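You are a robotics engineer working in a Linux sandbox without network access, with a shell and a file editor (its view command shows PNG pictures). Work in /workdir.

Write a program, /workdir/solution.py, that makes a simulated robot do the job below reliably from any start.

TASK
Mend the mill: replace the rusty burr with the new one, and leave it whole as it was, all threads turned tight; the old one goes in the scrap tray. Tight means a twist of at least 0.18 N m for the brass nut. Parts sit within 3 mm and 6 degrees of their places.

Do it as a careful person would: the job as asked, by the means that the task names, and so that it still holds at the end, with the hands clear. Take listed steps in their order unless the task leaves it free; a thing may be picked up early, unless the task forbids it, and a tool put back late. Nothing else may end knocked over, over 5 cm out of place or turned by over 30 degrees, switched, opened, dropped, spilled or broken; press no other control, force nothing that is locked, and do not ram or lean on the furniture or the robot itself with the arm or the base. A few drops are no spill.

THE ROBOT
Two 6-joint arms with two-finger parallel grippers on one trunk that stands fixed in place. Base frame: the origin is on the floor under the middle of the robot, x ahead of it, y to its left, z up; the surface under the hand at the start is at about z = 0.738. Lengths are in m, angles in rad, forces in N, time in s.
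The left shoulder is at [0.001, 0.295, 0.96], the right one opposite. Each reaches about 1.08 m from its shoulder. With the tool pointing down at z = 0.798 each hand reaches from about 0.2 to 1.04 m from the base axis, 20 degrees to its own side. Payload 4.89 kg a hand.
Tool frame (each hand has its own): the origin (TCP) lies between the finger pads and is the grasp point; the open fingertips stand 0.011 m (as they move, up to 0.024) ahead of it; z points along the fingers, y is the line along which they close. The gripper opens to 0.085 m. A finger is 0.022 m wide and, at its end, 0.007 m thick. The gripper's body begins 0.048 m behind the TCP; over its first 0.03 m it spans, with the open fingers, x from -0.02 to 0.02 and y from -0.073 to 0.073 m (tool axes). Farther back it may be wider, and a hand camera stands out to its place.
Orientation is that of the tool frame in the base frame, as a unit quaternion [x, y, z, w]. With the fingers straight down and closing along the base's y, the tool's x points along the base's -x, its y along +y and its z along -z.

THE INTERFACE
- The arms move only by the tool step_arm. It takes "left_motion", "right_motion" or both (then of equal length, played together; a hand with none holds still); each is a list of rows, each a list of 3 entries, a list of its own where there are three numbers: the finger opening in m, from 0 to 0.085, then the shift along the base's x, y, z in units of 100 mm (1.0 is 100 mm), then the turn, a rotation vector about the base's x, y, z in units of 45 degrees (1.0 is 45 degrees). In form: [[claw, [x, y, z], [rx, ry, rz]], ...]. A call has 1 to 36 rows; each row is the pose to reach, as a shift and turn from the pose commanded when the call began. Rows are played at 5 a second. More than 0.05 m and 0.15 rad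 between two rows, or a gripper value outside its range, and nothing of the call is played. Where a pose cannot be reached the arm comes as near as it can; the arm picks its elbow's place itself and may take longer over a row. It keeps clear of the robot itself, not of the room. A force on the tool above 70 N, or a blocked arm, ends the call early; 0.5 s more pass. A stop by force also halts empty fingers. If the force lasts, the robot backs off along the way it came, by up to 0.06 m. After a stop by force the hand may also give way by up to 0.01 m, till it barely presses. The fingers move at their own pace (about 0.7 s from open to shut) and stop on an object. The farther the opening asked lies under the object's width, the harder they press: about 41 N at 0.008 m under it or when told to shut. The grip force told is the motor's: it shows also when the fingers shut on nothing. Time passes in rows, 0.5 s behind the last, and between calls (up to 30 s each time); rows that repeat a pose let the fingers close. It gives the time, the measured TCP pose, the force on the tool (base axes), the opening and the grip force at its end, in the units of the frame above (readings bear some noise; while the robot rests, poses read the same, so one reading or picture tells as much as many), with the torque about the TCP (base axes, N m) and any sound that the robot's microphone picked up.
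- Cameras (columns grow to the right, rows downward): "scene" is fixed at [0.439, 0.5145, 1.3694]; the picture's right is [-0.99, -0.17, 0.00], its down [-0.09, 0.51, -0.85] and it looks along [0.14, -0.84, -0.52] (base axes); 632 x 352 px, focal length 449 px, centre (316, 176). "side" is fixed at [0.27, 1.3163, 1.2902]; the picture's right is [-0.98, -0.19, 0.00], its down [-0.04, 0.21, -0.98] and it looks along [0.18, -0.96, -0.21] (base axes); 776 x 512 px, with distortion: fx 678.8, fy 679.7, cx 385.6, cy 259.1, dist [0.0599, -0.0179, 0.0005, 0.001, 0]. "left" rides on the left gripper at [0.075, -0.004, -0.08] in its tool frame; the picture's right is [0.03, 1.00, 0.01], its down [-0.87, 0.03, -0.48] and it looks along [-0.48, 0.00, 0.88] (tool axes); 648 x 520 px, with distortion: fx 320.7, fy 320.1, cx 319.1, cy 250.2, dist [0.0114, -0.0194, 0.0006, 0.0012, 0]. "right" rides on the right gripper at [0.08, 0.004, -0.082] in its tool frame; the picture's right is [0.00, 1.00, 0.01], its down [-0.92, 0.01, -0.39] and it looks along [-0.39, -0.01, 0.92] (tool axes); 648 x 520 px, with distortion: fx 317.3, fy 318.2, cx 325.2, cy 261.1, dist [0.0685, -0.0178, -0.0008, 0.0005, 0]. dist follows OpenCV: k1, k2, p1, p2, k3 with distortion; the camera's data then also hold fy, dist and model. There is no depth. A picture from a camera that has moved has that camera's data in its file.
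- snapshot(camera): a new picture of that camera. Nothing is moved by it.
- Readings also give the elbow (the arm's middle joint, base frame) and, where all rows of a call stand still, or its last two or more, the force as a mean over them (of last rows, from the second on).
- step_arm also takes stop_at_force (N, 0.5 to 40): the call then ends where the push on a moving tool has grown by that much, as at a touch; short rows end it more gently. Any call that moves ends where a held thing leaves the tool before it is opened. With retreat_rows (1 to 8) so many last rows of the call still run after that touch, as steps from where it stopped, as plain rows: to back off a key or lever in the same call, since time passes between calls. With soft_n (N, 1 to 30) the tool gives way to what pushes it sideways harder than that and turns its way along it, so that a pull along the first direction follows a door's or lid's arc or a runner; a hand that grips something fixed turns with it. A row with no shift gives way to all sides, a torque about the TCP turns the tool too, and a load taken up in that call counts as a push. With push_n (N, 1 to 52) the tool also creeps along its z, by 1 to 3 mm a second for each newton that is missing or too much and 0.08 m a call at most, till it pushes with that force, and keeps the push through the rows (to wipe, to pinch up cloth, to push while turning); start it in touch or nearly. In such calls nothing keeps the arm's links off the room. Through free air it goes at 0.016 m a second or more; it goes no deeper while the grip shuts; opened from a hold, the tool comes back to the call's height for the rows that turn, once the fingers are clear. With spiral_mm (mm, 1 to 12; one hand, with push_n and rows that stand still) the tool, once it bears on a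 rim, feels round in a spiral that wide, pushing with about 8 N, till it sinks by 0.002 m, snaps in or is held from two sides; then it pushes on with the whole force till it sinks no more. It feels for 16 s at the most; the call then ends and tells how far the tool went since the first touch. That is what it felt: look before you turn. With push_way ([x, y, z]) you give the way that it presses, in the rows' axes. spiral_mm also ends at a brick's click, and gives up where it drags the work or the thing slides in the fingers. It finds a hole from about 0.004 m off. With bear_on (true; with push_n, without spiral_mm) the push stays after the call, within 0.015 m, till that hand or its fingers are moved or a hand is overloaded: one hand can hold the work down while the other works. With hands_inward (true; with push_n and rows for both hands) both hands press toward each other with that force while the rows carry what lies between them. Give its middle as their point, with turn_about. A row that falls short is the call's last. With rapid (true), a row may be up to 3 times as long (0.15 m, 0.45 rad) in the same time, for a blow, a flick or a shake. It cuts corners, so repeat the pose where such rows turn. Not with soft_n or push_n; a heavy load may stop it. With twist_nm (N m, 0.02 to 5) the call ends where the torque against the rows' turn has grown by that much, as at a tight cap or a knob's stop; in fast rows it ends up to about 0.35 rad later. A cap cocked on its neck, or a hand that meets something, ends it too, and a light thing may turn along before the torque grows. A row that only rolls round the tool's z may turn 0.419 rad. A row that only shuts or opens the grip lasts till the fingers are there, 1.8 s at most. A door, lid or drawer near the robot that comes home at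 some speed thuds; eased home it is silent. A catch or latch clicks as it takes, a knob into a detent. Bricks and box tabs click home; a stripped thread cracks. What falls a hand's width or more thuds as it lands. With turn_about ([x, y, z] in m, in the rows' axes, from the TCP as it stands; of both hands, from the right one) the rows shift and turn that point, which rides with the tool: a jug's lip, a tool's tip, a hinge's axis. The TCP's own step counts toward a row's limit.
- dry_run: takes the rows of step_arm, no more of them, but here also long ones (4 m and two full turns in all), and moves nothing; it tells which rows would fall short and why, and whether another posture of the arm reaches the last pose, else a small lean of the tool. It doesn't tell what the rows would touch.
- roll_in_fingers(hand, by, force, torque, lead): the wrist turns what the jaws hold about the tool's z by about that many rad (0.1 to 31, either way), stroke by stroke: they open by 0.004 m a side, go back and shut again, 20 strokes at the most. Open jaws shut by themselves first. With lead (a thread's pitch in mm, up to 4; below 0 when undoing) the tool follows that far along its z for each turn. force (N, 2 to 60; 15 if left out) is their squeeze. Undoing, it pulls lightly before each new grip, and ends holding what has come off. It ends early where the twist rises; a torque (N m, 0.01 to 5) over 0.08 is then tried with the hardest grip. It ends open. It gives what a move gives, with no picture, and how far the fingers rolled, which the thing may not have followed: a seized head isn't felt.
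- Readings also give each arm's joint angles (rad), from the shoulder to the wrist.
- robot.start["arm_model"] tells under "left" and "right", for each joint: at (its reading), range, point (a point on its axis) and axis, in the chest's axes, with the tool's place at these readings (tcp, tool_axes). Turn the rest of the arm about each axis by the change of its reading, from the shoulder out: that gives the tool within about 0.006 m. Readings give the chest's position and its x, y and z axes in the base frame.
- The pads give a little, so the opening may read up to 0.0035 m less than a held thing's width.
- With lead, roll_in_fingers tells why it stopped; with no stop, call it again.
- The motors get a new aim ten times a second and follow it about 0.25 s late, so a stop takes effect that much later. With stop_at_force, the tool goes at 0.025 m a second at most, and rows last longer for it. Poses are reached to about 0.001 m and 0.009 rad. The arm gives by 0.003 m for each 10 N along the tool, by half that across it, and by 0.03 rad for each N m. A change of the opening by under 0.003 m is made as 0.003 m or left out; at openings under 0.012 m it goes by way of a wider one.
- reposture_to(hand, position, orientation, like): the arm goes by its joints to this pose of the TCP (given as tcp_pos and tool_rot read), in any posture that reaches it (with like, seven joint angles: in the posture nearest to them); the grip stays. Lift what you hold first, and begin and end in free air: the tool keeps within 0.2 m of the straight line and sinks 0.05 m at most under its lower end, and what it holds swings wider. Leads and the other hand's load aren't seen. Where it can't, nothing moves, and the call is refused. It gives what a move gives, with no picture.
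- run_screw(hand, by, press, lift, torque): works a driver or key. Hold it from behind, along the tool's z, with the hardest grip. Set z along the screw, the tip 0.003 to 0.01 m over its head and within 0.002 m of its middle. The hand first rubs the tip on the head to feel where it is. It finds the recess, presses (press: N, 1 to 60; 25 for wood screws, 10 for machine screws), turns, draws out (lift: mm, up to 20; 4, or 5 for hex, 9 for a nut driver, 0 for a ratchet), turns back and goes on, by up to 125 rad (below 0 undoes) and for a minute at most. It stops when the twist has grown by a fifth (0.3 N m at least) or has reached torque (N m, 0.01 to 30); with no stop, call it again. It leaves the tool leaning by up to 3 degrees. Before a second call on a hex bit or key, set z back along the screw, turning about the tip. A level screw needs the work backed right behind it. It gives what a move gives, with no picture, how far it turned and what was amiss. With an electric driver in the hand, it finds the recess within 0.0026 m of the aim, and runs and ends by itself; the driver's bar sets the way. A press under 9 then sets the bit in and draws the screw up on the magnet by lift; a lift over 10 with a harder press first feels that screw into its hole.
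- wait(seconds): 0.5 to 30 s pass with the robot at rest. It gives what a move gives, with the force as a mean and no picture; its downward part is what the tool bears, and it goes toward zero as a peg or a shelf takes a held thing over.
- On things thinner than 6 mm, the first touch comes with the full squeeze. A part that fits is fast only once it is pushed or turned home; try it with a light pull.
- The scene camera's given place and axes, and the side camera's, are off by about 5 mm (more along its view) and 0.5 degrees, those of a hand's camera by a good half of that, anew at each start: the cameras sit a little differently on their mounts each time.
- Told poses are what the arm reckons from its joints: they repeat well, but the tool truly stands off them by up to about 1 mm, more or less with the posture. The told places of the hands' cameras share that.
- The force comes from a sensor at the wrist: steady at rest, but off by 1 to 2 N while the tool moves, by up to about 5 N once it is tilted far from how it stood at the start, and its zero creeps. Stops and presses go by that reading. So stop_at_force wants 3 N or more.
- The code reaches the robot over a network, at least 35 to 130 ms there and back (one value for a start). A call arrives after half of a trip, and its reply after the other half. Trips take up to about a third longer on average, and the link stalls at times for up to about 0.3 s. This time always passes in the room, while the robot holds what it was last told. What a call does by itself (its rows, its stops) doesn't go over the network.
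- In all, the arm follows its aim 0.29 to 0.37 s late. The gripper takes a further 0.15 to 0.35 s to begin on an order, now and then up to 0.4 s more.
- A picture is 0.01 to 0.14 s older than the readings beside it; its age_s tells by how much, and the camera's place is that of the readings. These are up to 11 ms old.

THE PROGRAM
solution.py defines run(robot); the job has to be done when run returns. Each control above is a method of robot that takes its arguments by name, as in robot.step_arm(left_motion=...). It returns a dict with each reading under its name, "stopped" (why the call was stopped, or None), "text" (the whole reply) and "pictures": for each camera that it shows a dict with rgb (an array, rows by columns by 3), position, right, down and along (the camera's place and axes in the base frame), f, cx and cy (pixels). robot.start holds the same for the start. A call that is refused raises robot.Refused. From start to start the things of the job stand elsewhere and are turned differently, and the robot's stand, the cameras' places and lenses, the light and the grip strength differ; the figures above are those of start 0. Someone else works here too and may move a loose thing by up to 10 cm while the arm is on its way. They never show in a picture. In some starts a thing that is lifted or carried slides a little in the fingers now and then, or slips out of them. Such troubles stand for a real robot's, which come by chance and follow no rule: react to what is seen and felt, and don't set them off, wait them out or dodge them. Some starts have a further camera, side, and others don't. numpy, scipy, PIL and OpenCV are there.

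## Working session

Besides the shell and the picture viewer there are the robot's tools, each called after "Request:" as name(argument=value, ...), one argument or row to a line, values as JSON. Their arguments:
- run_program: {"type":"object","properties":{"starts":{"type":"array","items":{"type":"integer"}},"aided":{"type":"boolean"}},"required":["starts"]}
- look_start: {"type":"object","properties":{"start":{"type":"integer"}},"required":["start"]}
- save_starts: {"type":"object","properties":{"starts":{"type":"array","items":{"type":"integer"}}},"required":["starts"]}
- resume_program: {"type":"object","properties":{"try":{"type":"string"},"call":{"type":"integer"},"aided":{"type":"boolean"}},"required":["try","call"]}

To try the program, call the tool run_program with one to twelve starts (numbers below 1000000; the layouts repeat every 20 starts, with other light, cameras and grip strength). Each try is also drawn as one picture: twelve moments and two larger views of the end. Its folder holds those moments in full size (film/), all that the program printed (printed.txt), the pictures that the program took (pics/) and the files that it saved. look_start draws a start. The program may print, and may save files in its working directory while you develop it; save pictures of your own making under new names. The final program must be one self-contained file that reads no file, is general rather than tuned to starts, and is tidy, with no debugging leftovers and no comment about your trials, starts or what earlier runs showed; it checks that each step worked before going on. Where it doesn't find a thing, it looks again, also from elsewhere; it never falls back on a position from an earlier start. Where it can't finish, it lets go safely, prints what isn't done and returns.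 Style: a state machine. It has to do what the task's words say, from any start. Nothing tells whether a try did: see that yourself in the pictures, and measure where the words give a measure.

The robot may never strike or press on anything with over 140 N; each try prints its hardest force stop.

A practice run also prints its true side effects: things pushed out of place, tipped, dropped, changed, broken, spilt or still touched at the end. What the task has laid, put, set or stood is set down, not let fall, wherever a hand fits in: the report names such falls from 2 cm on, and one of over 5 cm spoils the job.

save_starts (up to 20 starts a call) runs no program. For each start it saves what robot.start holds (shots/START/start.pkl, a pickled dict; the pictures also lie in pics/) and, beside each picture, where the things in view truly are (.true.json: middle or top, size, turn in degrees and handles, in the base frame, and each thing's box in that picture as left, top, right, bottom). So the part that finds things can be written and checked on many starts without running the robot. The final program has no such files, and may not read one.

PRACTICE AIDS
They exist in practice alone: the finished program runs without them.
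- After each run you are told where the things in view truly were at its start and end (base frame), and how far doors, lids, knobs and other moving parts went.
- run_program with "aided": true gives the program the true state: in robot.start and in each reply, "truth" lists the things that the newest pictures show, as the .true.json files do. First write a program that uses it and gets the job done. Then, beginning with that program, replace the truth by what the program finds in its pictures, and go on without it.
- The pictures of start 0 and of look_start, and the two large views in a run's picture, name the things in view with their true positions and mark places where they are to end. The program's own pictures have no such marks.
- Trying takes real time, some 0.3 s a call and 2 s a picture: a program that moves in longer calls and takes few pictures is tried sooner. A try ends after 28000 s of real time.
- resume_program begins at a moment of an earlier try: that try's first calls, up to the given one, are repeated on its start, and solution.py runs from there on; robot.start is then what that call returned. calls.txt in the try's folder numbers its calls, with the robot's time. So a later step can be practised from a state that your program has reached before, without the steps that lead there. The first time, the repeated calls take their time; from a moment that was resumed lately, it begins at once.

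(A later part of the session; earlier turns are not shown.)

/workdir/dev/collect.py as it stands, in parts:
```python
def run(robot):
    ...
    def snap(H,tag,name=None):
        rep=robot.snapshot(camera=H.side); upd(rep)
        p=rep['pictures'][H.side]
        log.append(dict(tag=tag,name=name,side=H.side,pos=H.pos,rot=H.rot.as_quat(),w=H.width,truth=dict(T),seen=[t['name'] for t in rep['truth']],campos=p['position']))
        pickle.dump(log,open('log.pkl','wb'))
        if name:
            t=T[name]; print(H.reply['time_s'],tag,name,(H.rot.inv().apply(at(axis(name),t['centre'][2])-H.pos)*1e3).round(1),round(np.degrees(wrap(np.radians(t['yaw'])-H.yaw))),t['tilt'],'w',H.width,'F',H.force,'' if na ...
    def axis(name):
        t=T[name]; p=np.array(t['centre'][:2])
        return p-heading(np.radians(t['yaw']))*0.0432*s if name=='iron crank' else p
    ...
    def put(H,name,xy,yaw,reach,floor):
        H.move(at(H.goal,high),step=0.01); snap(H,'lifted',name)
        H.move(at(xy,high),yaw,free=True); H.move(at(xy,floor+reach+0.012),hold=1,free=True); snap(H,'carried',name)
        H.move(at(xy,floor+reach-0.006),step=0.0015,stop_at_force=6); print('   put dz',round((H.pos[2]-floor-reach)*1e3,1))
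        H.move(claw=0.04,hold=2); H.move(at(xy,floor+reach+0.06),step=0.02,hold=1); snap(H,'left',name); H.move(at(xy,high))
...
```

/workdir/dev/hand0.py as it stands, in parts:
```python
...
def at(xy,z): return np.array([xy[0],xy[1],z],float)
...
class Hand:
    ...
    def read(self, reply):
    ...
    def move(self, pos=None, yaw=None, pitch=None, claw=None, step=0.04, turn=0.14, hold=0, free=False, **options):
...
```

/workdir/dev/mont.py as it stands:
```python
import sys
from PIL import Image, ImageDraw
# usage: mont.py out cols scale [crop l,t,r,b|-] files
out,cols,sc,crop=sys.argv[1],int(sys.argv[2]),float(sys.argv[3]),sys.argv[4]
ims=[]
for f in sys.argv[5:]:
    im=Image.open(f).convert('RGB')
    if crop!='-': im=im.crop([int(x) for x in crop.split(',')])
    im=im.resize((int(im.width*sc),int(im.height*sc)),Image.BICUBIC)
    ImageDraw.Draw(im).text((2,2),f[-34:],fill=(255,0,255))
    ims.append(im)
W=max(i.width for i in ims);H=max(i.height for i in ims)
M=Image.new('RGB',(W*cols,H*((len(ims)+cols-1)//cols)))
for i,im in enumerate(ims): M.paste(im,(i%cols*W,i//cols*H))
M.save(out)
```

```bash
cd /workdir && ls && cat dev/hand0.py && cat dev/collect.py && cat dev/util.py
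```

```text
dev
pics
runs
shots
solution.py
start0
v
import pickle
import numpy as np
from scipy.spatial.transform import Rotation as Rot
np.set_printoptions(suppress=True,linewidth=200)
DOWN = Rot.from_quat([0, 1, 0, 0])
TIP=0.024
def attitude(yaw, pitch=0.0):
    return Rot.from_euler("ZY", [yaw, pitch]) * DOWN
def wrap(a, period=2*np.pi):
    return (a + period / 2) % period - period / 2
def at(xy,z): return np.array([xy[0],xy[1],z],float)
def heading(a): return np.array([np.cos(a),np.sin(a)])
class Hand:
    def __init__(self, robot, side):
        self.robot, self.side = robot, side
        self.read(robot.start)
        self.aim, self.aim_rot = self.pos.copy(), self.rot
        self.goal=self.pos.copy()
        self.yaw = (self.rot * DOWN.inv()).as_euler("ZYX")[0]; self.pitch=0.0
        self.claw = min(self.width, 0.085)
    def read(self, reply):
        side = self.side
        self.reply = reply
        self.pos = np.array(reply[side + "_tcp_pos"]); self.rot = Rot.from_quat(reply[side + "_tool_rot"])
        self.force = np.array(reply[side + "_force"]); self.twist = reply[side + "_wrist_torque"][2]
        self.width = reply[side + "_gripper_width"]
        x={k:v for k,v in reply.items() if not k.startswith(('left','right','chest','text','truth','pict','time','stopped','the right tool','the left tool','arm_model'))}
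        if x: print('   EXTRA',reply['time_s'],x)
        s=reply['stopped']
        if s and not any(w in s for w in ('as much as was asked','sank and bears','torque grew')): print('   STOP',reply['time_s'],s)
    def play(self, poses, **options):
        rows = [[self.claw, ((p - self.aim) * 10).tolist(), ((r * self.aim_rot.inv()).as_rotvec() / (np.pi / 4)).tolist()] for p, r in poses]
        self.read(self.robot.step_arm(**{self.side + "_motion": rows}, **options))
        self.aim, self.aim_rot = poses[-1]
        if self.reply["stopped"] or "push_n" in options:
            self.aim, self.aim_rot = self.pos.copy(), self.rot
            self.goal=self.pos.copy()
            self.yaw += wrap((self.rot * DOWN.inv()).as_euler("ZYX")[0] - self.yaw)
        return self.reply["stopped"]
    def move(self, pos=None, yaw=None, pitch=None, claw=None, step=0.04, turn=0.14, hold=0, free=False, **options):
        pos = self.goal if pos is None else np.array(pos, float)
        yaw = self.yaw if yaw is None else yaw
        pitch = self.pitch if pitch is None else pitch
        if claw is not None: self.claw = claw
        a=np.r_[self.aim,self.yaw,self.pitch]; b=np.r_[pos,yaw,pitch]
        n = max(1, int(np.ceil(max(np.linalg.norm((b-a)[:3]) / step, np.linalg.norm((b-a)[3:]) / turn))))
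        path=[a+(b-a)*min(1,(i+1)/n) for i in range(n+hold)]
        size=int(min(36, 3.0/max(abs(b[3]-a[3])/n,1e-3)))
        for i in range(0,len(path),size):
            part=path[i:i+size]
            stop=self.play([(q[:3],attitude(*q[3:])) for q in part],**options)
            if stop: return stop
            self.goal,self.yaw,self.pitch=part[-1][:3],part[-1][3],part[-1][4]
        if free:
            self.aim=(self.aim+self.pos)/2
            self.aim_rot=Rot.from_rotvec((self.rot*self.aim_rot.inv()).as_rotvec()/2)*self.aim_rot
def run(robot):
    R=Hand(robot,'right');L=Hand(robot,'left'); T={}; log=[]
    def upd(rep):
        for t in rep['truth']:
            if 'centre' in t: T[t['name']]=t
    upd(robot.start)
    def snap(H,tag,name=None):
        rep=robot.snapshot(camera=H.side); upd(rep)
        p=rep['pictures'][H.side]
        log.append(dict(tag=tag,name=name,side=H.side,pos=H.pos,rot=H.rot.as_quat(),w=H.width,truth=dict(T),seen=[t['name'] for t in rep['truth']],campos=p['position']))
        pickle.dump(log,open('log.pkl','wb'))
        if name:
            t=T[name]; print(H.reply['time_s'],tag,name,(H.rot.inv().apply(at(axis(name),t['centre'][2])-H.pos)*1e3).round(1),round(np.degrees(wrap(np.radians(t['yaw'])-H.yaw))),t['tilt'],'w',H.width,'F',H.force,'' if name in log[-1]['seen'] else 'UNSEEN')
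    def axis(name):
        t=T[name]; p=np.array(t['centre'][:2])
        return p-heading(np.radians(t['yaw']))*0.0432*s if name=='iron crank' else p
    L.move([0.33,0.62,1.15],0)
    R.move([0.52,-0.18,1.15],0,hold=1,free=True);snap(R,'survey')
    R.move([0.52,0.10,1.15],0,hold=1,free=True);snap(R,'survey')
    h=T['hopper']; c=np.array(T['brass nut']['centre'][:2]); s=T['iron crank']['size'][0]/0.1072; Y=np.radians(h['yaw']+90); z0=h['foot_top_z'][0]; table=z0-0.074*s
    ex,ey=heading(Y),heading(Y+np.pi/2); top=z0+0.096*s; high=top+0.09
    for yaw,hh,off in ((0,0.12,(0,0)),(-1.57,0.05,(0,0)),(-1.57,0.14,(0,0.07)),(0,0.14,(-0.06,0.12)),(0,0.05,(0,0)),(0,0.14,(-0.04,-0.2)),(1.57,0.05,(0,0)),(2.6,0.13,(-0.03,0))):
        R.move(at(c+off[0]*ex+off[1]*ey,top+hh),Y+yaw,hold=2,free=True); snap(R,'mill')
    R.move(at(c,top+TIP+0.012),Y+2.6,claw=0.0,hold=2)
    R.move(at(c,top+TIP-0.005),step=0.001,stop_at_force=5); print('touch',R.pos[2]-T['brass nut']['foot_top_z'][1],R.force); snap(R,'touch')
    z=R.pos[2]-0.0135*s
    R.move(at(c,z+0.02),claw=0.036,hold=2); R.move(at(c,z),Y+2.7,step=0.006); snap(R,'around','brass nut')
    for k in range(12):
        R.move(claw=0.012,hold=2); p0=R.pos; f0=R.force
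        R.move(at(c,z+0.0005),Y+0.2); p1=R.pos; z+=0.001; R.move(at(c,z),Y-2.3); p2=R.pos
        R.move(at(c,z+0.003),step=0.001,hold=1); print('stroke',k,[((p[:2]-c)*1e3).round(1) for p in (p0,p1,p2)],f0,R.force,round((R.pos[2]-z)*1e3,1))
        if R.force[2]>-3:
            if not R.move(at(c,z+0.012),step=0.001,stop_at_force=6): break
        R.move(at(c,z),claw=0.035,hold=1); R.move(yaw=Y+2.7,turn=0.4)
    def put(H,name,xy,yaw,reach,floor):
        H.move(at(H.goal,high),step=0.01); snap(H,'lifted',name)
        H.move(at(xy,high),yaw,free=True); H.move(at(xy,floor+reach+0.012),hold=1,free=True); snap(H,'carried',name)
        H.move(at(xy,floor+reach-0.006),step=0.0015,stop_at_force=6); print('   put dz',round((H.pos[2]-floor-reach)*1e3,1))
        H.move(claw=0.04,hold=2); H.move(at(xy,floor+reach+0.06),step=0.02,hold=1); snap(H,'left',name); H.move(at(xy,high))
    def grab(H,name,yaw,z):
        for k in range(3):
            xy=axis(name)
            H.move(at(xy,high),yaw,claw=0.04,free=True); 
            if z<table+0.08: snap(H,'high',name)
            H.move(at(xy,z+0.05),hold=2,free=True); snap(H,'hover',name)
            if np.linalg.norm(axis(name)-xy)<0.003:
                H.move(at(xy,z),step=0.01,hold=1); snap(H,'around',name)
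                if np.linalg.norm(axis(name)-xy)<0.003 and name in log[-1]['seen']: break
            print('   MOVED',name,xy,axis(name)); H.move(at(xy,high),hold=1); snap(H,'high',name)
        H.move(claw=0.006,hold=3); snap(H,'gripped',name)
    b=axis('new burr'); spots=[c+a*ex+d*ey for a,d in ((-0.16,0),(-0.15,0.13),(-0.03,0.2),(0.05,0.16))]
    spots=[p for p in spots if np.linalg.norm(p-b)>0.11]+[c-0.16*ex-0.33*ey]
    reach={'brass nut':TIP+0.0035*s,'iron crank':TIP+0.0025,'hopper':TIP+0.048*s,'new burr':TIP+0.0265*s,'rusty burr':TIP+0.0265*s}
    seat={'brass nut':z0+0.079*s,'iron crank':z0+0.066*s,'hopper':z0,'new burr':z0,'rusty burr':z0}
    put(R,'brass nut',spots[0],Y,reach['brass nut'],table)
    for name,xy,fl in (('iron crank',c-0.16*ex-0.14*ey,table),('hopper',spots[1],table),('rusty burr',None,table+0.004)):
        grab(R,name,Y+np.pi/2,seat[name]+reach[name])
        st=R.move(at(c,z0+0.095*s+reach[name]),step=0.004,stop_at_force=25)
        put(R,name,axis('scrap tray') if xy is None else xy,Y+np.pi/2,reach[name],fl)
        R.move(at(c,top+0.04),Y+np.pi/2,hold=2); snap(R,'after '+name)
    for name in ('new burr','hopper','iron crank','brass nut'):
        H=R
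        if np.linalg.norm(axis(name)-[0.06,-0.42])>0.85: H=L; R.move([0.4,-0.4,1.1],0)
        d=axis(name)-c; yaw=np.radians(T[name]['yaw'])+np.pi
        if name in('new burr','brass nut'): yaw=np.clip(np.arctan2(-d[1],-d[0]),-1.9,1.9)
        grab(H,name,yaw,table+reach[name])
        rel=wrap(np.radians(T[name]['yaw'])-yaw); yaw=Y-np.pi/2-rel
        yaw=wrap(yaw,np.pi/3) if name=='new burr' else Y+2.7 if name=='brass nut' else wrap(yaw)
        H.move(at(H.goal,high),step=0.02); snap(H,'lifted',name); H.move(at(c,high),yaw,free=True)
        zz=z0+0.091*s+reach[name]
        H.move(at(c,zz),step=0.01,hold=1); snap(H,'carried',name)
        for k in range(6):
            st=H.move(at(c,seat[name]+reach[name]-0.001),step=0.002,stop_at_force=8)
            gap=H.pos[2]-seat[name]-reach[name]; print('   ins',round(gap*1e3,1),((H.pos[:2]-c)*1e3).round(1))
            if gap<(0.008 if name=='brass nut' else 0.003): break
            H.play([(H.aim,H.aim_rot)]*3,push_n=6,spiral_mm=2); gap=H.pos[2]-seat[name]-reach[name]; print('   spiral',round(gap*1e3,1),((H.pos[:2]-c)*1e3).round(1))
            if gap<(0.008 if name=='brass nut' else 0.003): break
        snap(H,'seated',name)
        if name=='brass nut': break
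        H.move(claw=0.04,hold=2); H.move(at(c,top+0.04),step=0.02,hold=2); snap(H,'fitted',name); H.move(at(c,high))
        if H is L: L.move([0.33,0.62,1.15],0)
    z=R.pos[2]
    for k in range(10):
        z-=0.001
        if R.move(at(c,z),Y-2.3,twist_nm=0.12): break
        R.move(claw=0.035,hold=1); R.move(yaw=Y+2.7,turn=0.4); R.move(claw=0.012,hold=2)
    tw=[]
    for i in range(14):
        R.move(yaw=R.yaw-0.035); tw.append(R.twist)
        if R.twist>0.35: break
    print('strokes',k,tw)
    R.move(claw=0.04,hold=2); R.move(at(c,top+0.05),Y,hold=2); snap(R,'fitted','brass nut'); R.move(at(c,high))
import json,glob,pickle,numpy as np,cv2
from PIL import Image
def load(png):
    d=json.load(open(png[:-4]+'.json')); d['rgb']=np.array(Image.open(png).convert('RGB')); return d
def start(s): return pickle.load(open(f'shots/{s}/start.pkl','rb'))
def true(s):
    T={}
    for f in glob.glob(f'shots/{s}/pics/*.true.json'):
        for t in json.load(open(f))['things']:
            if 'centre' in t: T[t['name']]=t
    return T
def proj(d,P):
    R=np.array([d['right'],d['down'],d['along']]); q=(np.asarray(P)-np.array(d['position']))@R.T
    z=np.maximum(q[...,2],1e-3); x=q[...,0]/z;y=q[...,1]/z
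    k1,k2,p1,p2,k3=d.get('dist',[0]*5); r=x*x+y*y; g=1+k1*r+k2*r*r+k3*r**3
    u=(x*g+2*p1*x*y+p2*(r+2*x*x))*d['f']+d['cx']; v=(y*g+p1*(r+2*y*y)+2*p2*x*y)*d.get('fy',d['f'])+d['cy']
    u=np.where(r>3,-1e4,u)
    return np.stack([u,v],-1)
def samp(d,P):
    uv=proj(d,P).astype(np.float32); return cv2.remap(d['rgb'],uv[...,0],uv[...,1],cv2.INTER_CUBIC)
def tile(ims,cols,out):
    H=max(i.shape[0] for i in ims);W=max(i.shape[1] for i in ims)
    M=np.zeros((H*((len(ims)+cols-1)//cols),W*cols,3),np.uint8)
    for i,im in enumerate(ims):
        if im.ndim==2: im=np.dstack([im]*3)
        M[i//cols*H:i//cols*H+im.shape[0],i%cols*W:i%cols*W+im.shape[1]]=im
    Image.fromarray(M).save(out)
def label(im,t):
    im=np.ascontiguousarray(im); cv2.putText(im,str(t),(3,14),0,0.45,(255,0,255),1); return im
```

```bash
cd /workdir; ls runs; ls runs/013_start1; cat shots/0/pics/*right*.true.json | head -c 3000
```

```text
002_start0
003_start0
004_start0
005_start0
007_start0
008_start0
009_start0
010_start0
011_start0
012_start0
013_start1
013_start2
013_start3
calls.txt
film
film.png
log.pkl
pics
printed.txt
solution.py
{"time_s": 0.0, "things": [{"name": "new burr", "centre": [0.679, -0.006, 0.756], "size": [0.038, 0.038, 0.036], "yaw": 97.0, "tilt": 0, "foot_top_z": [0.738, 0.774], "box": [575, 284, 598, 295]}, {"name": "hopper", "centre": [0.587, -0.115, 0.845], "size": [0.092, 0.092, 0.066], "yaw": -105.0, "tilt": 0, "foot_top_z": [0.812, 0.878], "box": [527, 209, 625, 293]}, {"name": "iron crank", "centre": [0.577, -0.157, 0.896], "size": [0.107, 0.023, 0.037], "yaw": -105.0, "tilt": 0, "foot_top_z": [0.878, 0.915], "box": [505, 235, 603, 273]}, {"name": "brass nut", "centre": [0.587, -0.115, 0.9], "size": [0.025, 0.025, 0.017], "yaw": -105.0, "tilt": 0, "foot_top_z": [0.891,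 0.908], "box": [588, 257, 624, 284]}, {"name": "rusty burr", "centre": [0.587, -0.115, 0.83], "size": [0.038, 0.038, 0.036], "yaw": -105.0, "tilt": 0, "foot_top_z": [0.812, 0.848], "box": [547, 231, 575, 247]}, {"name": "scrap tray", "top": [0.544, -0.423, 0.742], "size": [0.127, 0.095], "yaw": -89.0}, {"name": "scrap tray", "centre": [0.544, -0.423, 0.752], "size": [0.14, 0.109, 0.029], "yaw": -89.0, "tilt": 0, "foot_top_z": [0.738, 0.767], "box": [257, 156, 361, 237]}]}
```

```bash
cd /workdir && ls runs/013_start1/pics | head -40; python3 dev/mont.py v/a.png 3 0.75 - $(ls runs/013_start1/pics/*right.png | head -12)
```

```text
000_left.json
000_left.png
000_right.json
000_right.png
000_scene.json
000_scene.png
000_side.json
000_side.png
003_right.json
003_right.png
006_right.json
006_right.png
008_right.json
008_right.png
011_right.json
011_right.png
013_right.json
013_right.png
016_right.json
016_right.png
018_right.json
018_right.png
020_right.json
020_right.png
023_right.json
023_right.png
026_right.json
026_right.png
030_right.json
030_right.png
033_right.json
033_right.png
142_right.json
142_right.png
145_right.json
145_right.png
150_right.json
150_right.png
154_right.json
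154_right.png
```

View /workdir/v/a.png

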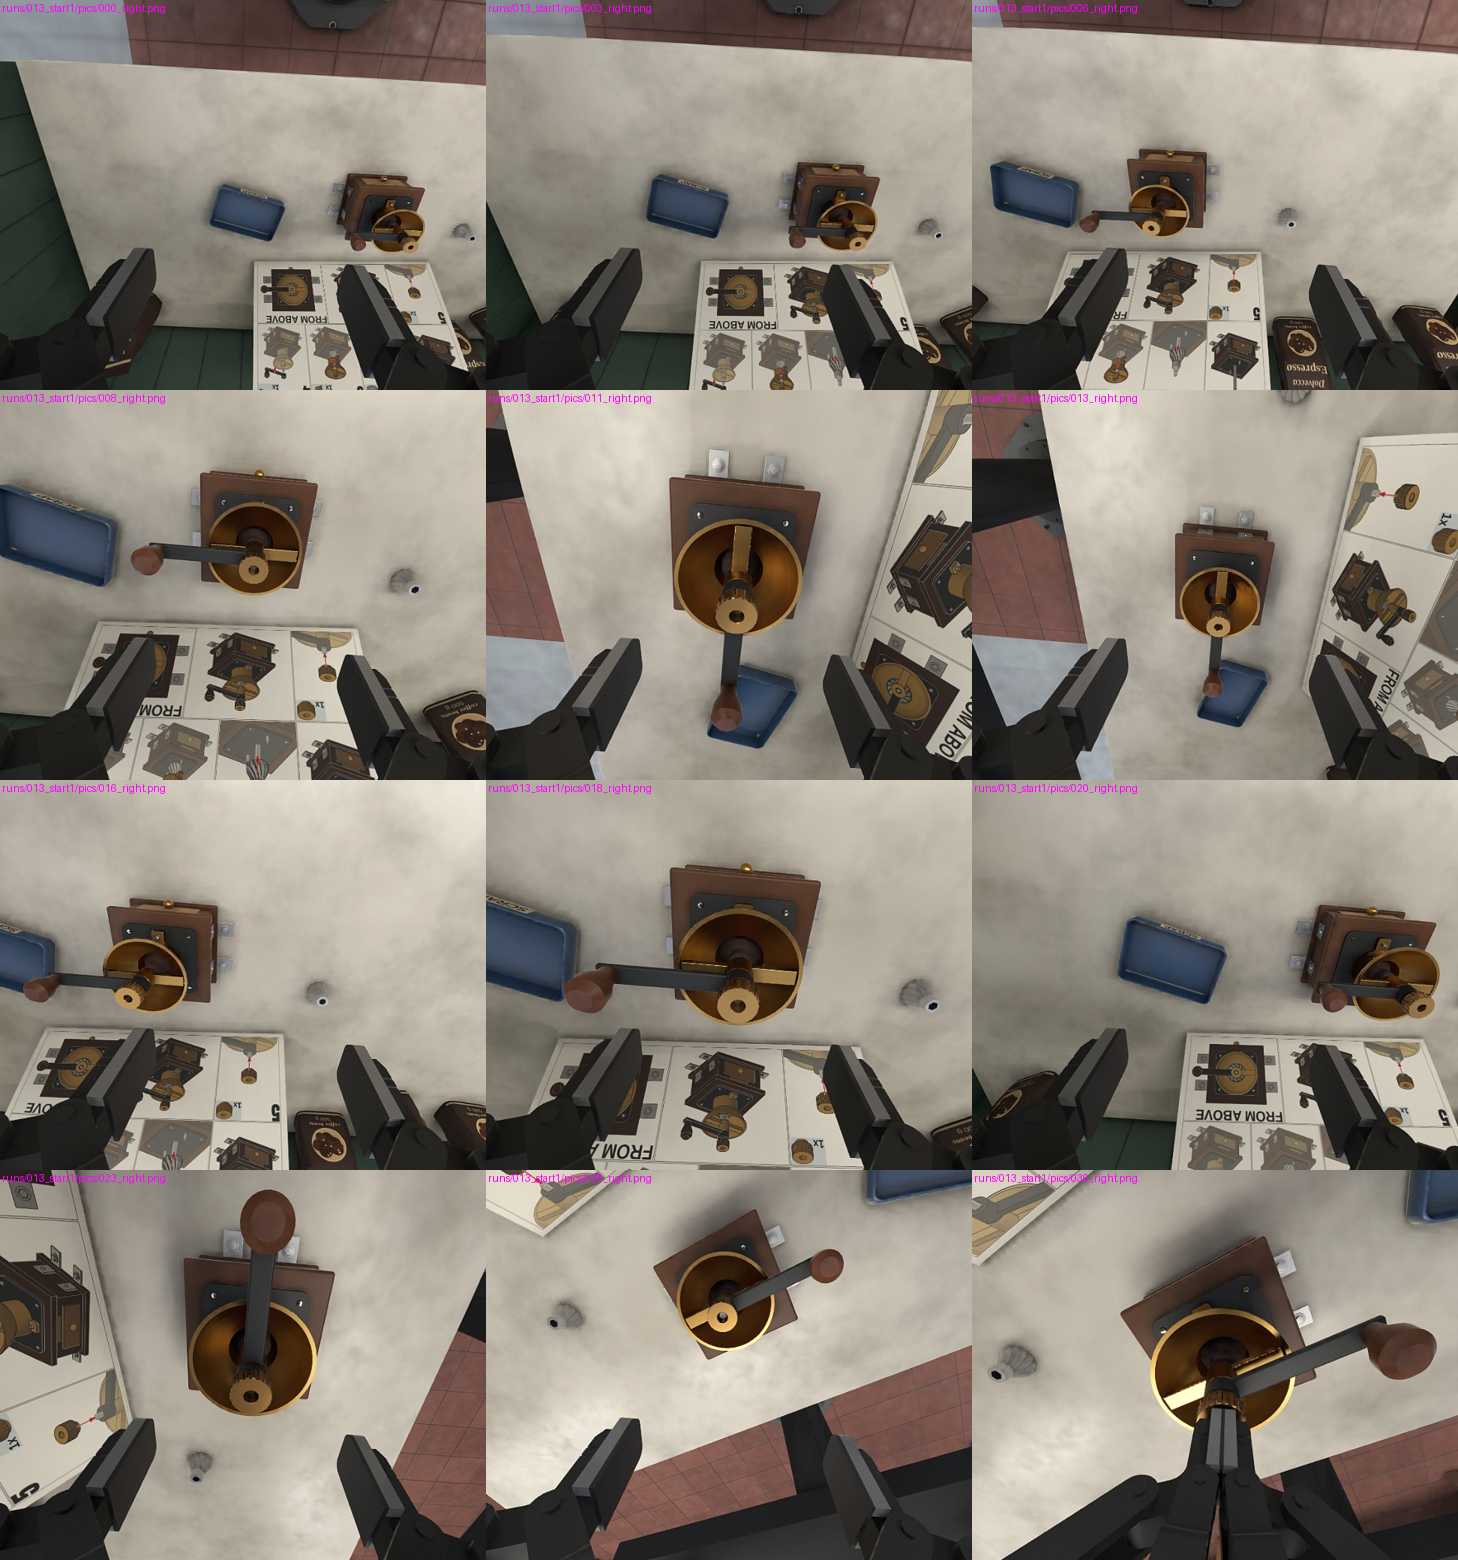

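```bash
cd /workdir && python3 - <<'E'
s=open('dev/hand0.py').read()
s=s.replace("'the left tool','arm_model'))}","'the left tool','arm_model','stops so'))}")
s=s.replace("print('   STOP',reply['time_s'],s)","\n            print('   STOP',reply['time_s'],s); raise Abort(s)")
s=s.replace("class Hand:","class Abort(Exception): pass\nclass Hand:")
open('dev/hand0.py','w').write(s)
s=open('dev/collect.py').read()
s=s.replace("def run(robot):\n    R=Hand(robot,'right');L=Hand(robot,'left'); T={}; log=[]","""def run(robot):
    R=Hand(robot,'right');L=Hand(robot,'left')
    try: job(robot,R,L)
    except Abort as e:
        print('ABORT',e,R.pos,R.width,L.pos,L.width)
        for cam in ('right','scene'): rep=robot.snapshot(camera=cam)
        print([(t['name'],t['centre'],t['tilt']) for t in rep['truth'] if 'tilt' in t])
def job(robot,R,L):
    T={}; log=[]""")
s=s.replace("    for yaw,hh,off in","    d=c-[0.06,-0.42]; phi=np.arctan2(d[1],d[0])-np.arcsin(0.133/np.linalg.norm(d))\n    for yaw,hh,off in")
s=s.replace("R.move(at(c,z+0.02),claw=0.036,hold=2); R.move(at(c,z),Y+2.7,step=0.006)","R.move(at(c,z+0.03),hold=1); R.move(yaw=phi-2.7,claw=0.036,turn=0.4); R.move(at(c,z),step=0.006)")
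s=s.replace("R.move(at(c,z+0.0005),Y+0.2); p1=R.pos; z+=0.001; R.move(at(c,z),Y-2.3); p2=R.pos","z+=0.00105; R.move(at(c,z),phi+2.7)")
s=s.replace("""        R.move(at(c,z+0.003),step=0.001,hold=1); print('stroke',k,[((p[:2]-c)*1e3).round(1) for p in (p0,p1,p2)],f0,R.force,round((R.pos[2]-z)*1e3,1))
        if R.force[2]>-3:
            if not R.move(at(c,z+0.012),step=0.001,stop_at_force=6): break
        R.move(at(c,z),claw=0.035,hold=1); R.move(yaw=Y+2.7,turn=0.4)
""","""        f1=R.force[2]
        if k>=3:
            R.move(at(c,z+0.003),step=0.001,hold=1); snap(R,'pull'); print('stroke',k,f0[2],f1,R.force[2],round((R.pos[2]-z)*1e3,1),round((T['brass nut']['foot_top_z'][0]-z0)*1e3,1))
            if R.force[2]>-3:
                if not R.move(at(c,z+0.012),step=0.001,stop_at_force=6): break
        R.move(at(c,z),claw=0.035,hold=1); R.move(yaw=phi-2.7,turn=0.4)
    else: raise Abort('nut stays')
""")
s=s.replace("Y+2.7 if name=='brass nut'","phi+2.7 if name=='brass nut'").replace("if R.move(at(c,z),Y-2.3,twist_nm","if R.move(at(c,z),phi-2.7,twist_nm").replace("R.move(yaw=Y+2.7,turn=0.4); R.move(claw=0.012","R.move(yaw=phi+2.7,turn=0.4); R.move(claw=0.012")
s=s.replace("        H.move(claw=0.006,hold=3); snap(H,'gripped',name)","        H.move(claw=0.006,hold=3); snap(H,'gripped',name)\n        if not 0.014<H.width<0.028: raise Abort('width')")
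s=s.replace("H.move(at(xy,z),step=0.01,hold=1); snap(H,'around',name)","if H.move(at(xy,z),step=0.005,hold=1,stop_at_force=20): raise Abort('hit')\n                snap(H,'around',name)")
s=s.replace("        snap(H,'seated',name)\n","        else: snap(H,'stuck',name); raise Abort('not in')\n        snap(H,'seated',name)\n")
s=s.replace("        put(R,name,axis('scrap tray')","        if st: raise Abort('lift '+st)\n        put(R,name,axis('scrap tray')")
s=s.replace("Y+2.6,claw=0.0","Y+2.6,claw=0.0")
open('dev/collect.py','w').write(s)
E
cat dev/hand0.py dev/collect.py > solution.py; python3 -c "import ast;ast.parse(open('solution.py').read())"; grep -n "2\.[37]" solution.py | cut -c1-170
```

```text
93:    R.move(at(c,z+0.03),hold=1); R.move(yaw=phi-2.7,claw=0.036,turn=0.4); R.move(at(c,z),step=0.006); snap(R,'around','brass nut')
96:        z+=0.00105; R.move(at(c,z),phi+2.7)
102:        R.move(at(c,z),claw=0.035,hold=1); R.move(yaw=phi-2.7,turn=0.4)
140:        yaw=wrap(yaw,np.pi/3) if name=='new burr' else phi+2.7 if name=='brass nut' else wrap(yaw)
158:        if R.move(at(c,z),phi-2.7,twist_nm=0.12): break
159:        R.move(claw=0.035,hold=1); R.move(yaw=phi+2.7,turn=0.4); R.move(claw=0.012,hold=2)
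```

Request:
run_program(
  starts=[1],
  aided=true,
)

```text
start 1: the program ran to its end; ended at 465 s after 226 calls; force stops 0; side effects: mill crank is still touched; picture: runs/014_start1/film.png
truly, at the start (base frame, m): new burr middle [0.702, 0.249, 0.765], turned -160.0 degrees; hopper middle [0.645, 0.004, 0.858], turned -88.0 degrees; iron crank middle [0.647, -0.04, 0.911], turned -88.0 degrees; brass nut middle [0.645, 0.004, 0.915], turned -88.0 degrees; rusty burr middle [0.645, 0.004, 0.842], turned -88.0 degrees; scrap tray top [0.698, -0.274, 0.751], turned -103.0 degrees
truly, at the end (base frame, m): new burr middle [0.645, 0.004, 0.842], turned -28.0 degrees; hopper middle [0.645, 0.004, 0.858], turned -88.0 degrees; iron crank middle [0.645, -0.043, 0.908], turned -90.0 degrees; brass nut middle [0.485, -0.001, 0.756], turned 50.0 degrees; rusty burr middle [0.698, -0.274, 0.769], turned -88.0 degrees; scrap tray top [0.698, -0.274, 0.751], turned -103.0 degrees; leaflet middle [0.925, -0.009, 0.889], turned -84.0 degrees; scrap tray middle [0.698, -0.274, 0.761], turned -103.0 degrees
  put dz 0.1
300.5 left rusty burr [ 0.3 -1.  92.5] -180 0 w 0.0403 F [-0.2 -0.8 -0.1] 
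313.2 high new burr [  0.8   0.2 247.1] -57 0 w 0.04 F [ 0.3 -1.1  0.5] 
316.5 hover new burr [-0.5  0.3 83.4] -57 0 w 0.04 F [ 0.4 -1.5  0.9] 
319.9 around new burr [ 0.3 -0.1 32.3] -57 0 w 0.04 F [ 0.5 -0.7  0.1] 
322.3 gripped new burr [ 0.3 -0.1 31.3] -57 0 w 0.0195 F [ 0.2 -1.1  0.4] 
325.4 lifted new burr [ 0.1  0.1 32.2] -57 0 w 0.0195 F [ 0.4 -1.1 -1.8] 
331.8 carried new burr [ 0.   0.  31.7] -57 0 w 0.0195 F [ 0.5 -1.2 -0.8] 
   ins -0.3 [0.2 0.5]
343.2 seated new burr [ 0.4 -0.3 32.1] -57 1 w 0.0195 F [1.9 2.1 0.4] 
347.4 fitted new burr [ -0.3   0.1 120.5] -57 0 w 0.0403 F [-0.1 -1.3  0.2] 
356.8 high hopper [ -0.1  -0.9 230.6] -180 0 w 0.0403 F [ 0.3 -0.9  0.4] 
359.0 hover hopper [ 0.2  0.1 89.3] -180 0 w 0.0403 F [ 0.5 -1.7  0.4] 
362.4 around hopper [ 0.1  0.1 39.8] -180 0 w 0.0403 F [0.3 0.1 1. ] 
364.8 gripped hopper [ 0.   0.1 39.8] -180 0 w 0.0217 F [-0.3 -1.   0.8] 
367.7 lifted hopper [-0.3 -0.3 39.4] -180 0 w 0.0217 F [ 1.1 -0.9 -3.1] 
371.3 carried hopper [-0.4 -0.1 39. ] 179 0 w 0.0217 F [ 0.7 -1.6 -3.1] 
   ins 0.8 [0.2 0.4]
382.7 seated hopper [ 0.5  0.2 39.5] -180 0 w 0.0217 F [ 1.3 -0.5  0.5] 
387.1 fitted hopper [  0.4  -0.2 104.7] -180 0 w 0.04 F [ 0.9 -0.9 -0.5] 
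390.6 high iron crank [  0.7   0.6 246.4] -180 0 w 0.04 F [ 0.5 -1.  -0.2] 
392.9 hover iron crank [-0.  -0.4 57.1] -180 0 w 0.04 F [ 1.2 -0.9  0.5] 
396.3 around iron crank [ 0.2 -0.2  6.9] -180 0 w 0.04 F [ 0.6 -0.5  0. ] 
398.5 gripped iron crank [ 0.3 -0.1  6.9] -180 0 w 0.0217 F [ 0.4 -0.5 -0.2] 
401.8 lifted iron crank [ 2.8  0.1 21. ] -180 18 w 0.0217 F [ 0.8 -1.8 -2.7] 
406.4 carried iron crank [ 2.5 -0.3 25.5] -180 22 w 0.0217 F [ 0.3 -0.6 -2. ] 
   ins 15.2 [0.3 0.5]
   spiral 14.9 [-0.2  0.1]
   ins 14.9 [-0.1  0.3]
   spiral 14.8 [0.  0.5]
   ins 14.8 [-0.1  0.3]
   spiral 14.8 [0.  0.6]
   ins 14.8 [-0.1  0.4]
   spiral 15.0 [-0.3  0. ]
   ins 14.9 [-0.1  0.2]
   spiral 15.0 [-0.3  0.1]
   ins 15.0 [-0.2  0.2]
   spiral 14.9 [0.  0.5]
464.4 stuck iron crank [ 2.4  0.1 24.7] 180 22 w 0.0217 F [ 0.8 -1.6  1. ] 
ABORT not in [0.645  0.0045 0.9327] 0.0217 [0.3292 0.619  1.1498] 0.0403
[('new burr', [0.645, 0.004, 0.842], 0), ('hopper', [0.645, 0.004, 0.858], 0), ('iron crank', [0.645, -0.043, 0.908], 22), ('brass nut', [0.485, -0.001, 0.756], 0), ('rusty burr', [0.698, -0.274, 0.769], 0), ('leaflet', [0.925, -0.009, 0.889], 0), ('scrap tray', [0.698, -0.274, 0.761], 0)]
```

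```bash
cd /workdir && head -42 runs/014_start1/printed.txt | cut -c1-130; ls runs/014_start1/pics/*.png | tail -12; python3 dev/mont.py v/a.png 3 0.75 - $(ls runs/014_start1/pics/*.png | tail -9)
```

```text
touch 0.02389999999999992 [ 0.  -0.3  0.6]
45.0 around brass nut [ 0.1  0.2 18.9] 41 0 w 0.036 F [-0.1 -0.7  0.2] 
stroke 3 0.2 0.1 -6.2 -0.0 87.0
stroke 4 -0.4 0.2 -4.4 0.3 88.0
stroke 5 -0.2 0.0 -5.9 -0.1 89.0
stroke 6 -0.2 -0.2 -6.1 -0.3 90.0
stroke 7 0.4 0.5 -0.4 2.8 93.0
194.8 lifted brass nut [ 0.4  0.1 20. ] 48 0 w 0.0257 F [-0.4 -0.3 -0.4] 
203.5 carried brass nut [-0.7 -0.3 18.9] 48 0 w 0.0257 F [ 0.7 -0.6 -0.3] 
   put dz 0.9
209.6 left brass nut [-0.7  0.9 77.9] 48 0 w 0.04 F [ 0.1 -0.5 -0.5] 
216.4 hover iron crank [-0.7 -0.1 57.9] -180 2 w 0.04 F [ 0.4 -0.4 -0.7] 
219.8 around iron crank [0.2 0.2 7.7] -180 2 w 0.04 F [-0.4 -1.   0.8] 
222.1 gripped iron crank [ 0.1 -0.4  7.9] -180 3 w 0.0217 F [-2.9 -0.8  1.7] 
226.9 lifted iron crank [ 1.6 -0.2 13.3] -180 9 w 0.0217 F [-0.2 -0.5 -1.6] 
231.3 carried iron crank [ 1.2  0.1 12.8] -180 8 w 0.0217 F [-0.4  0.5  0.9] 
   put dz -0.9
238.2 left iron crank [-1.8 -0.3 66.7] -180 0 w 0.0403 F [-0.1 -1.2 -0.3] 
245.5 hover hopper [-0.3 -0.6 88.7] -180 0 w 0.0403 F [ 0.4 -0.5 -0.5] 
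248.9 around hopper [-0.6  0.3 38.5] -180 0 w 0.0403 F [ 1.2 -1.2  0.2] 
251.2 gripped hopper [ 0.4  0.3 38.4] -180 0 w 0.0217 F [ 1.3 -1.2 -0.3] 
258.4 lifted hopper [ 0.1 -0.  38.6] -180 0 w 0.0217 F [-0.3 -0.5 -2.4] 
262.4 carried hopper [ 0.4 -0.1 39. ] -180 0 w 0.0217 F [ 0.5 -0.8 -2.8] 
   put dz 0.1
268.7 left hopper [-0.3 -1.5 98.8] -179 0 w 0.04 F [-0.1 -0.6 -0.3] 
276.1 hover rusty burr [-0.4 -0.9 82.3] -180 0 w 0.04 F [ 0.2 -1.2  0.4] 
279.2 around rusty burr [ 0.5  0.  32.8] -180 0 w 0.04 F [ 0.  -0.4 -0.4] 
281.6 gripped rusty burr [ 0.5 -0.1 32.9] -180 0 w 0.0195 F [ 0.  -1.   1.2] 
289.2 lifted rusty burr [-0.  -0.1 32.3] -180 0 w 0.0195 F [ 0.2  0.1 -2.4] 
293.8 carried rusty burr [-0.1  0.4 32.2] -179 0 w 0.0195 F [-0.5 -0.9 -1.8] 
   put dz 0.1
300.5 left rusty burr [ 0.3 -1.  92.5] -180 0 w 0.0403 F [-0.2 -0.8 -0.1] 
313.2 high new burr [  0.8   0.2 247.1] -57 0 w 0.04 F [ 0.3 -1.1  0.5] 
316.5 hover new burr [-0.5  0.3 83.4] -57 0 w 0.04 F [ 0.4 -1.5  0.9] 
319.9 around new burr [ 0.3 -0.1 32.3] -57 0 w 0.04 F [ 0.5 -0.7  0.1] 
322.3 gripped new burr [ 0.3 -0.1 31.3] -57 0 w 0.0195 F [ 0.2 -1.1  0.4] 
325.4 lifted new burr [ 0.1  0.1 32.2] -57 0 w 0.0195 F [ 0.4 -1.1 -1.8] 
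331.8 carried new burr [ 0.   0.  31.7] -57 0 w 0.0195 F [ 0.5 -1.2 -0.8] 
   ins -0.3 [0.2 0.5]
343.2 seated new burr [ 0.4 -0.3 32.1] -57 1 w 0.0195 F [1.9 2.1 0.4] 
347.4 fitted new burr [ -0.3   0.1 120.5] -57 0 w 0.0403 F [-0.1 -1.3  0.2] 
356.8 high hopper [ -0.1  -0.9 230.6] -180 0 w 0.0403 F [ 0.3 -0.9  0.4] 
runs/014_start1/pics/228_right.png
runs/014_start1/pics/231_right.png
runs/014_start1/pics/235_right.png
runs/014_start1/pics/238_right.png
runs/014_start1/pics/240_right.png
runs/014_start1/pics/242_right.png
runs/014_start1/pics/244_right.png
runs/014_start1/pics/246_right.png
runs/014_start1/pics/249_right.png
runs/014_start1/pics/265_right.png
runs/014_start1/pics/266_right.png
runs/014_start1/pics/267_scene.png
```

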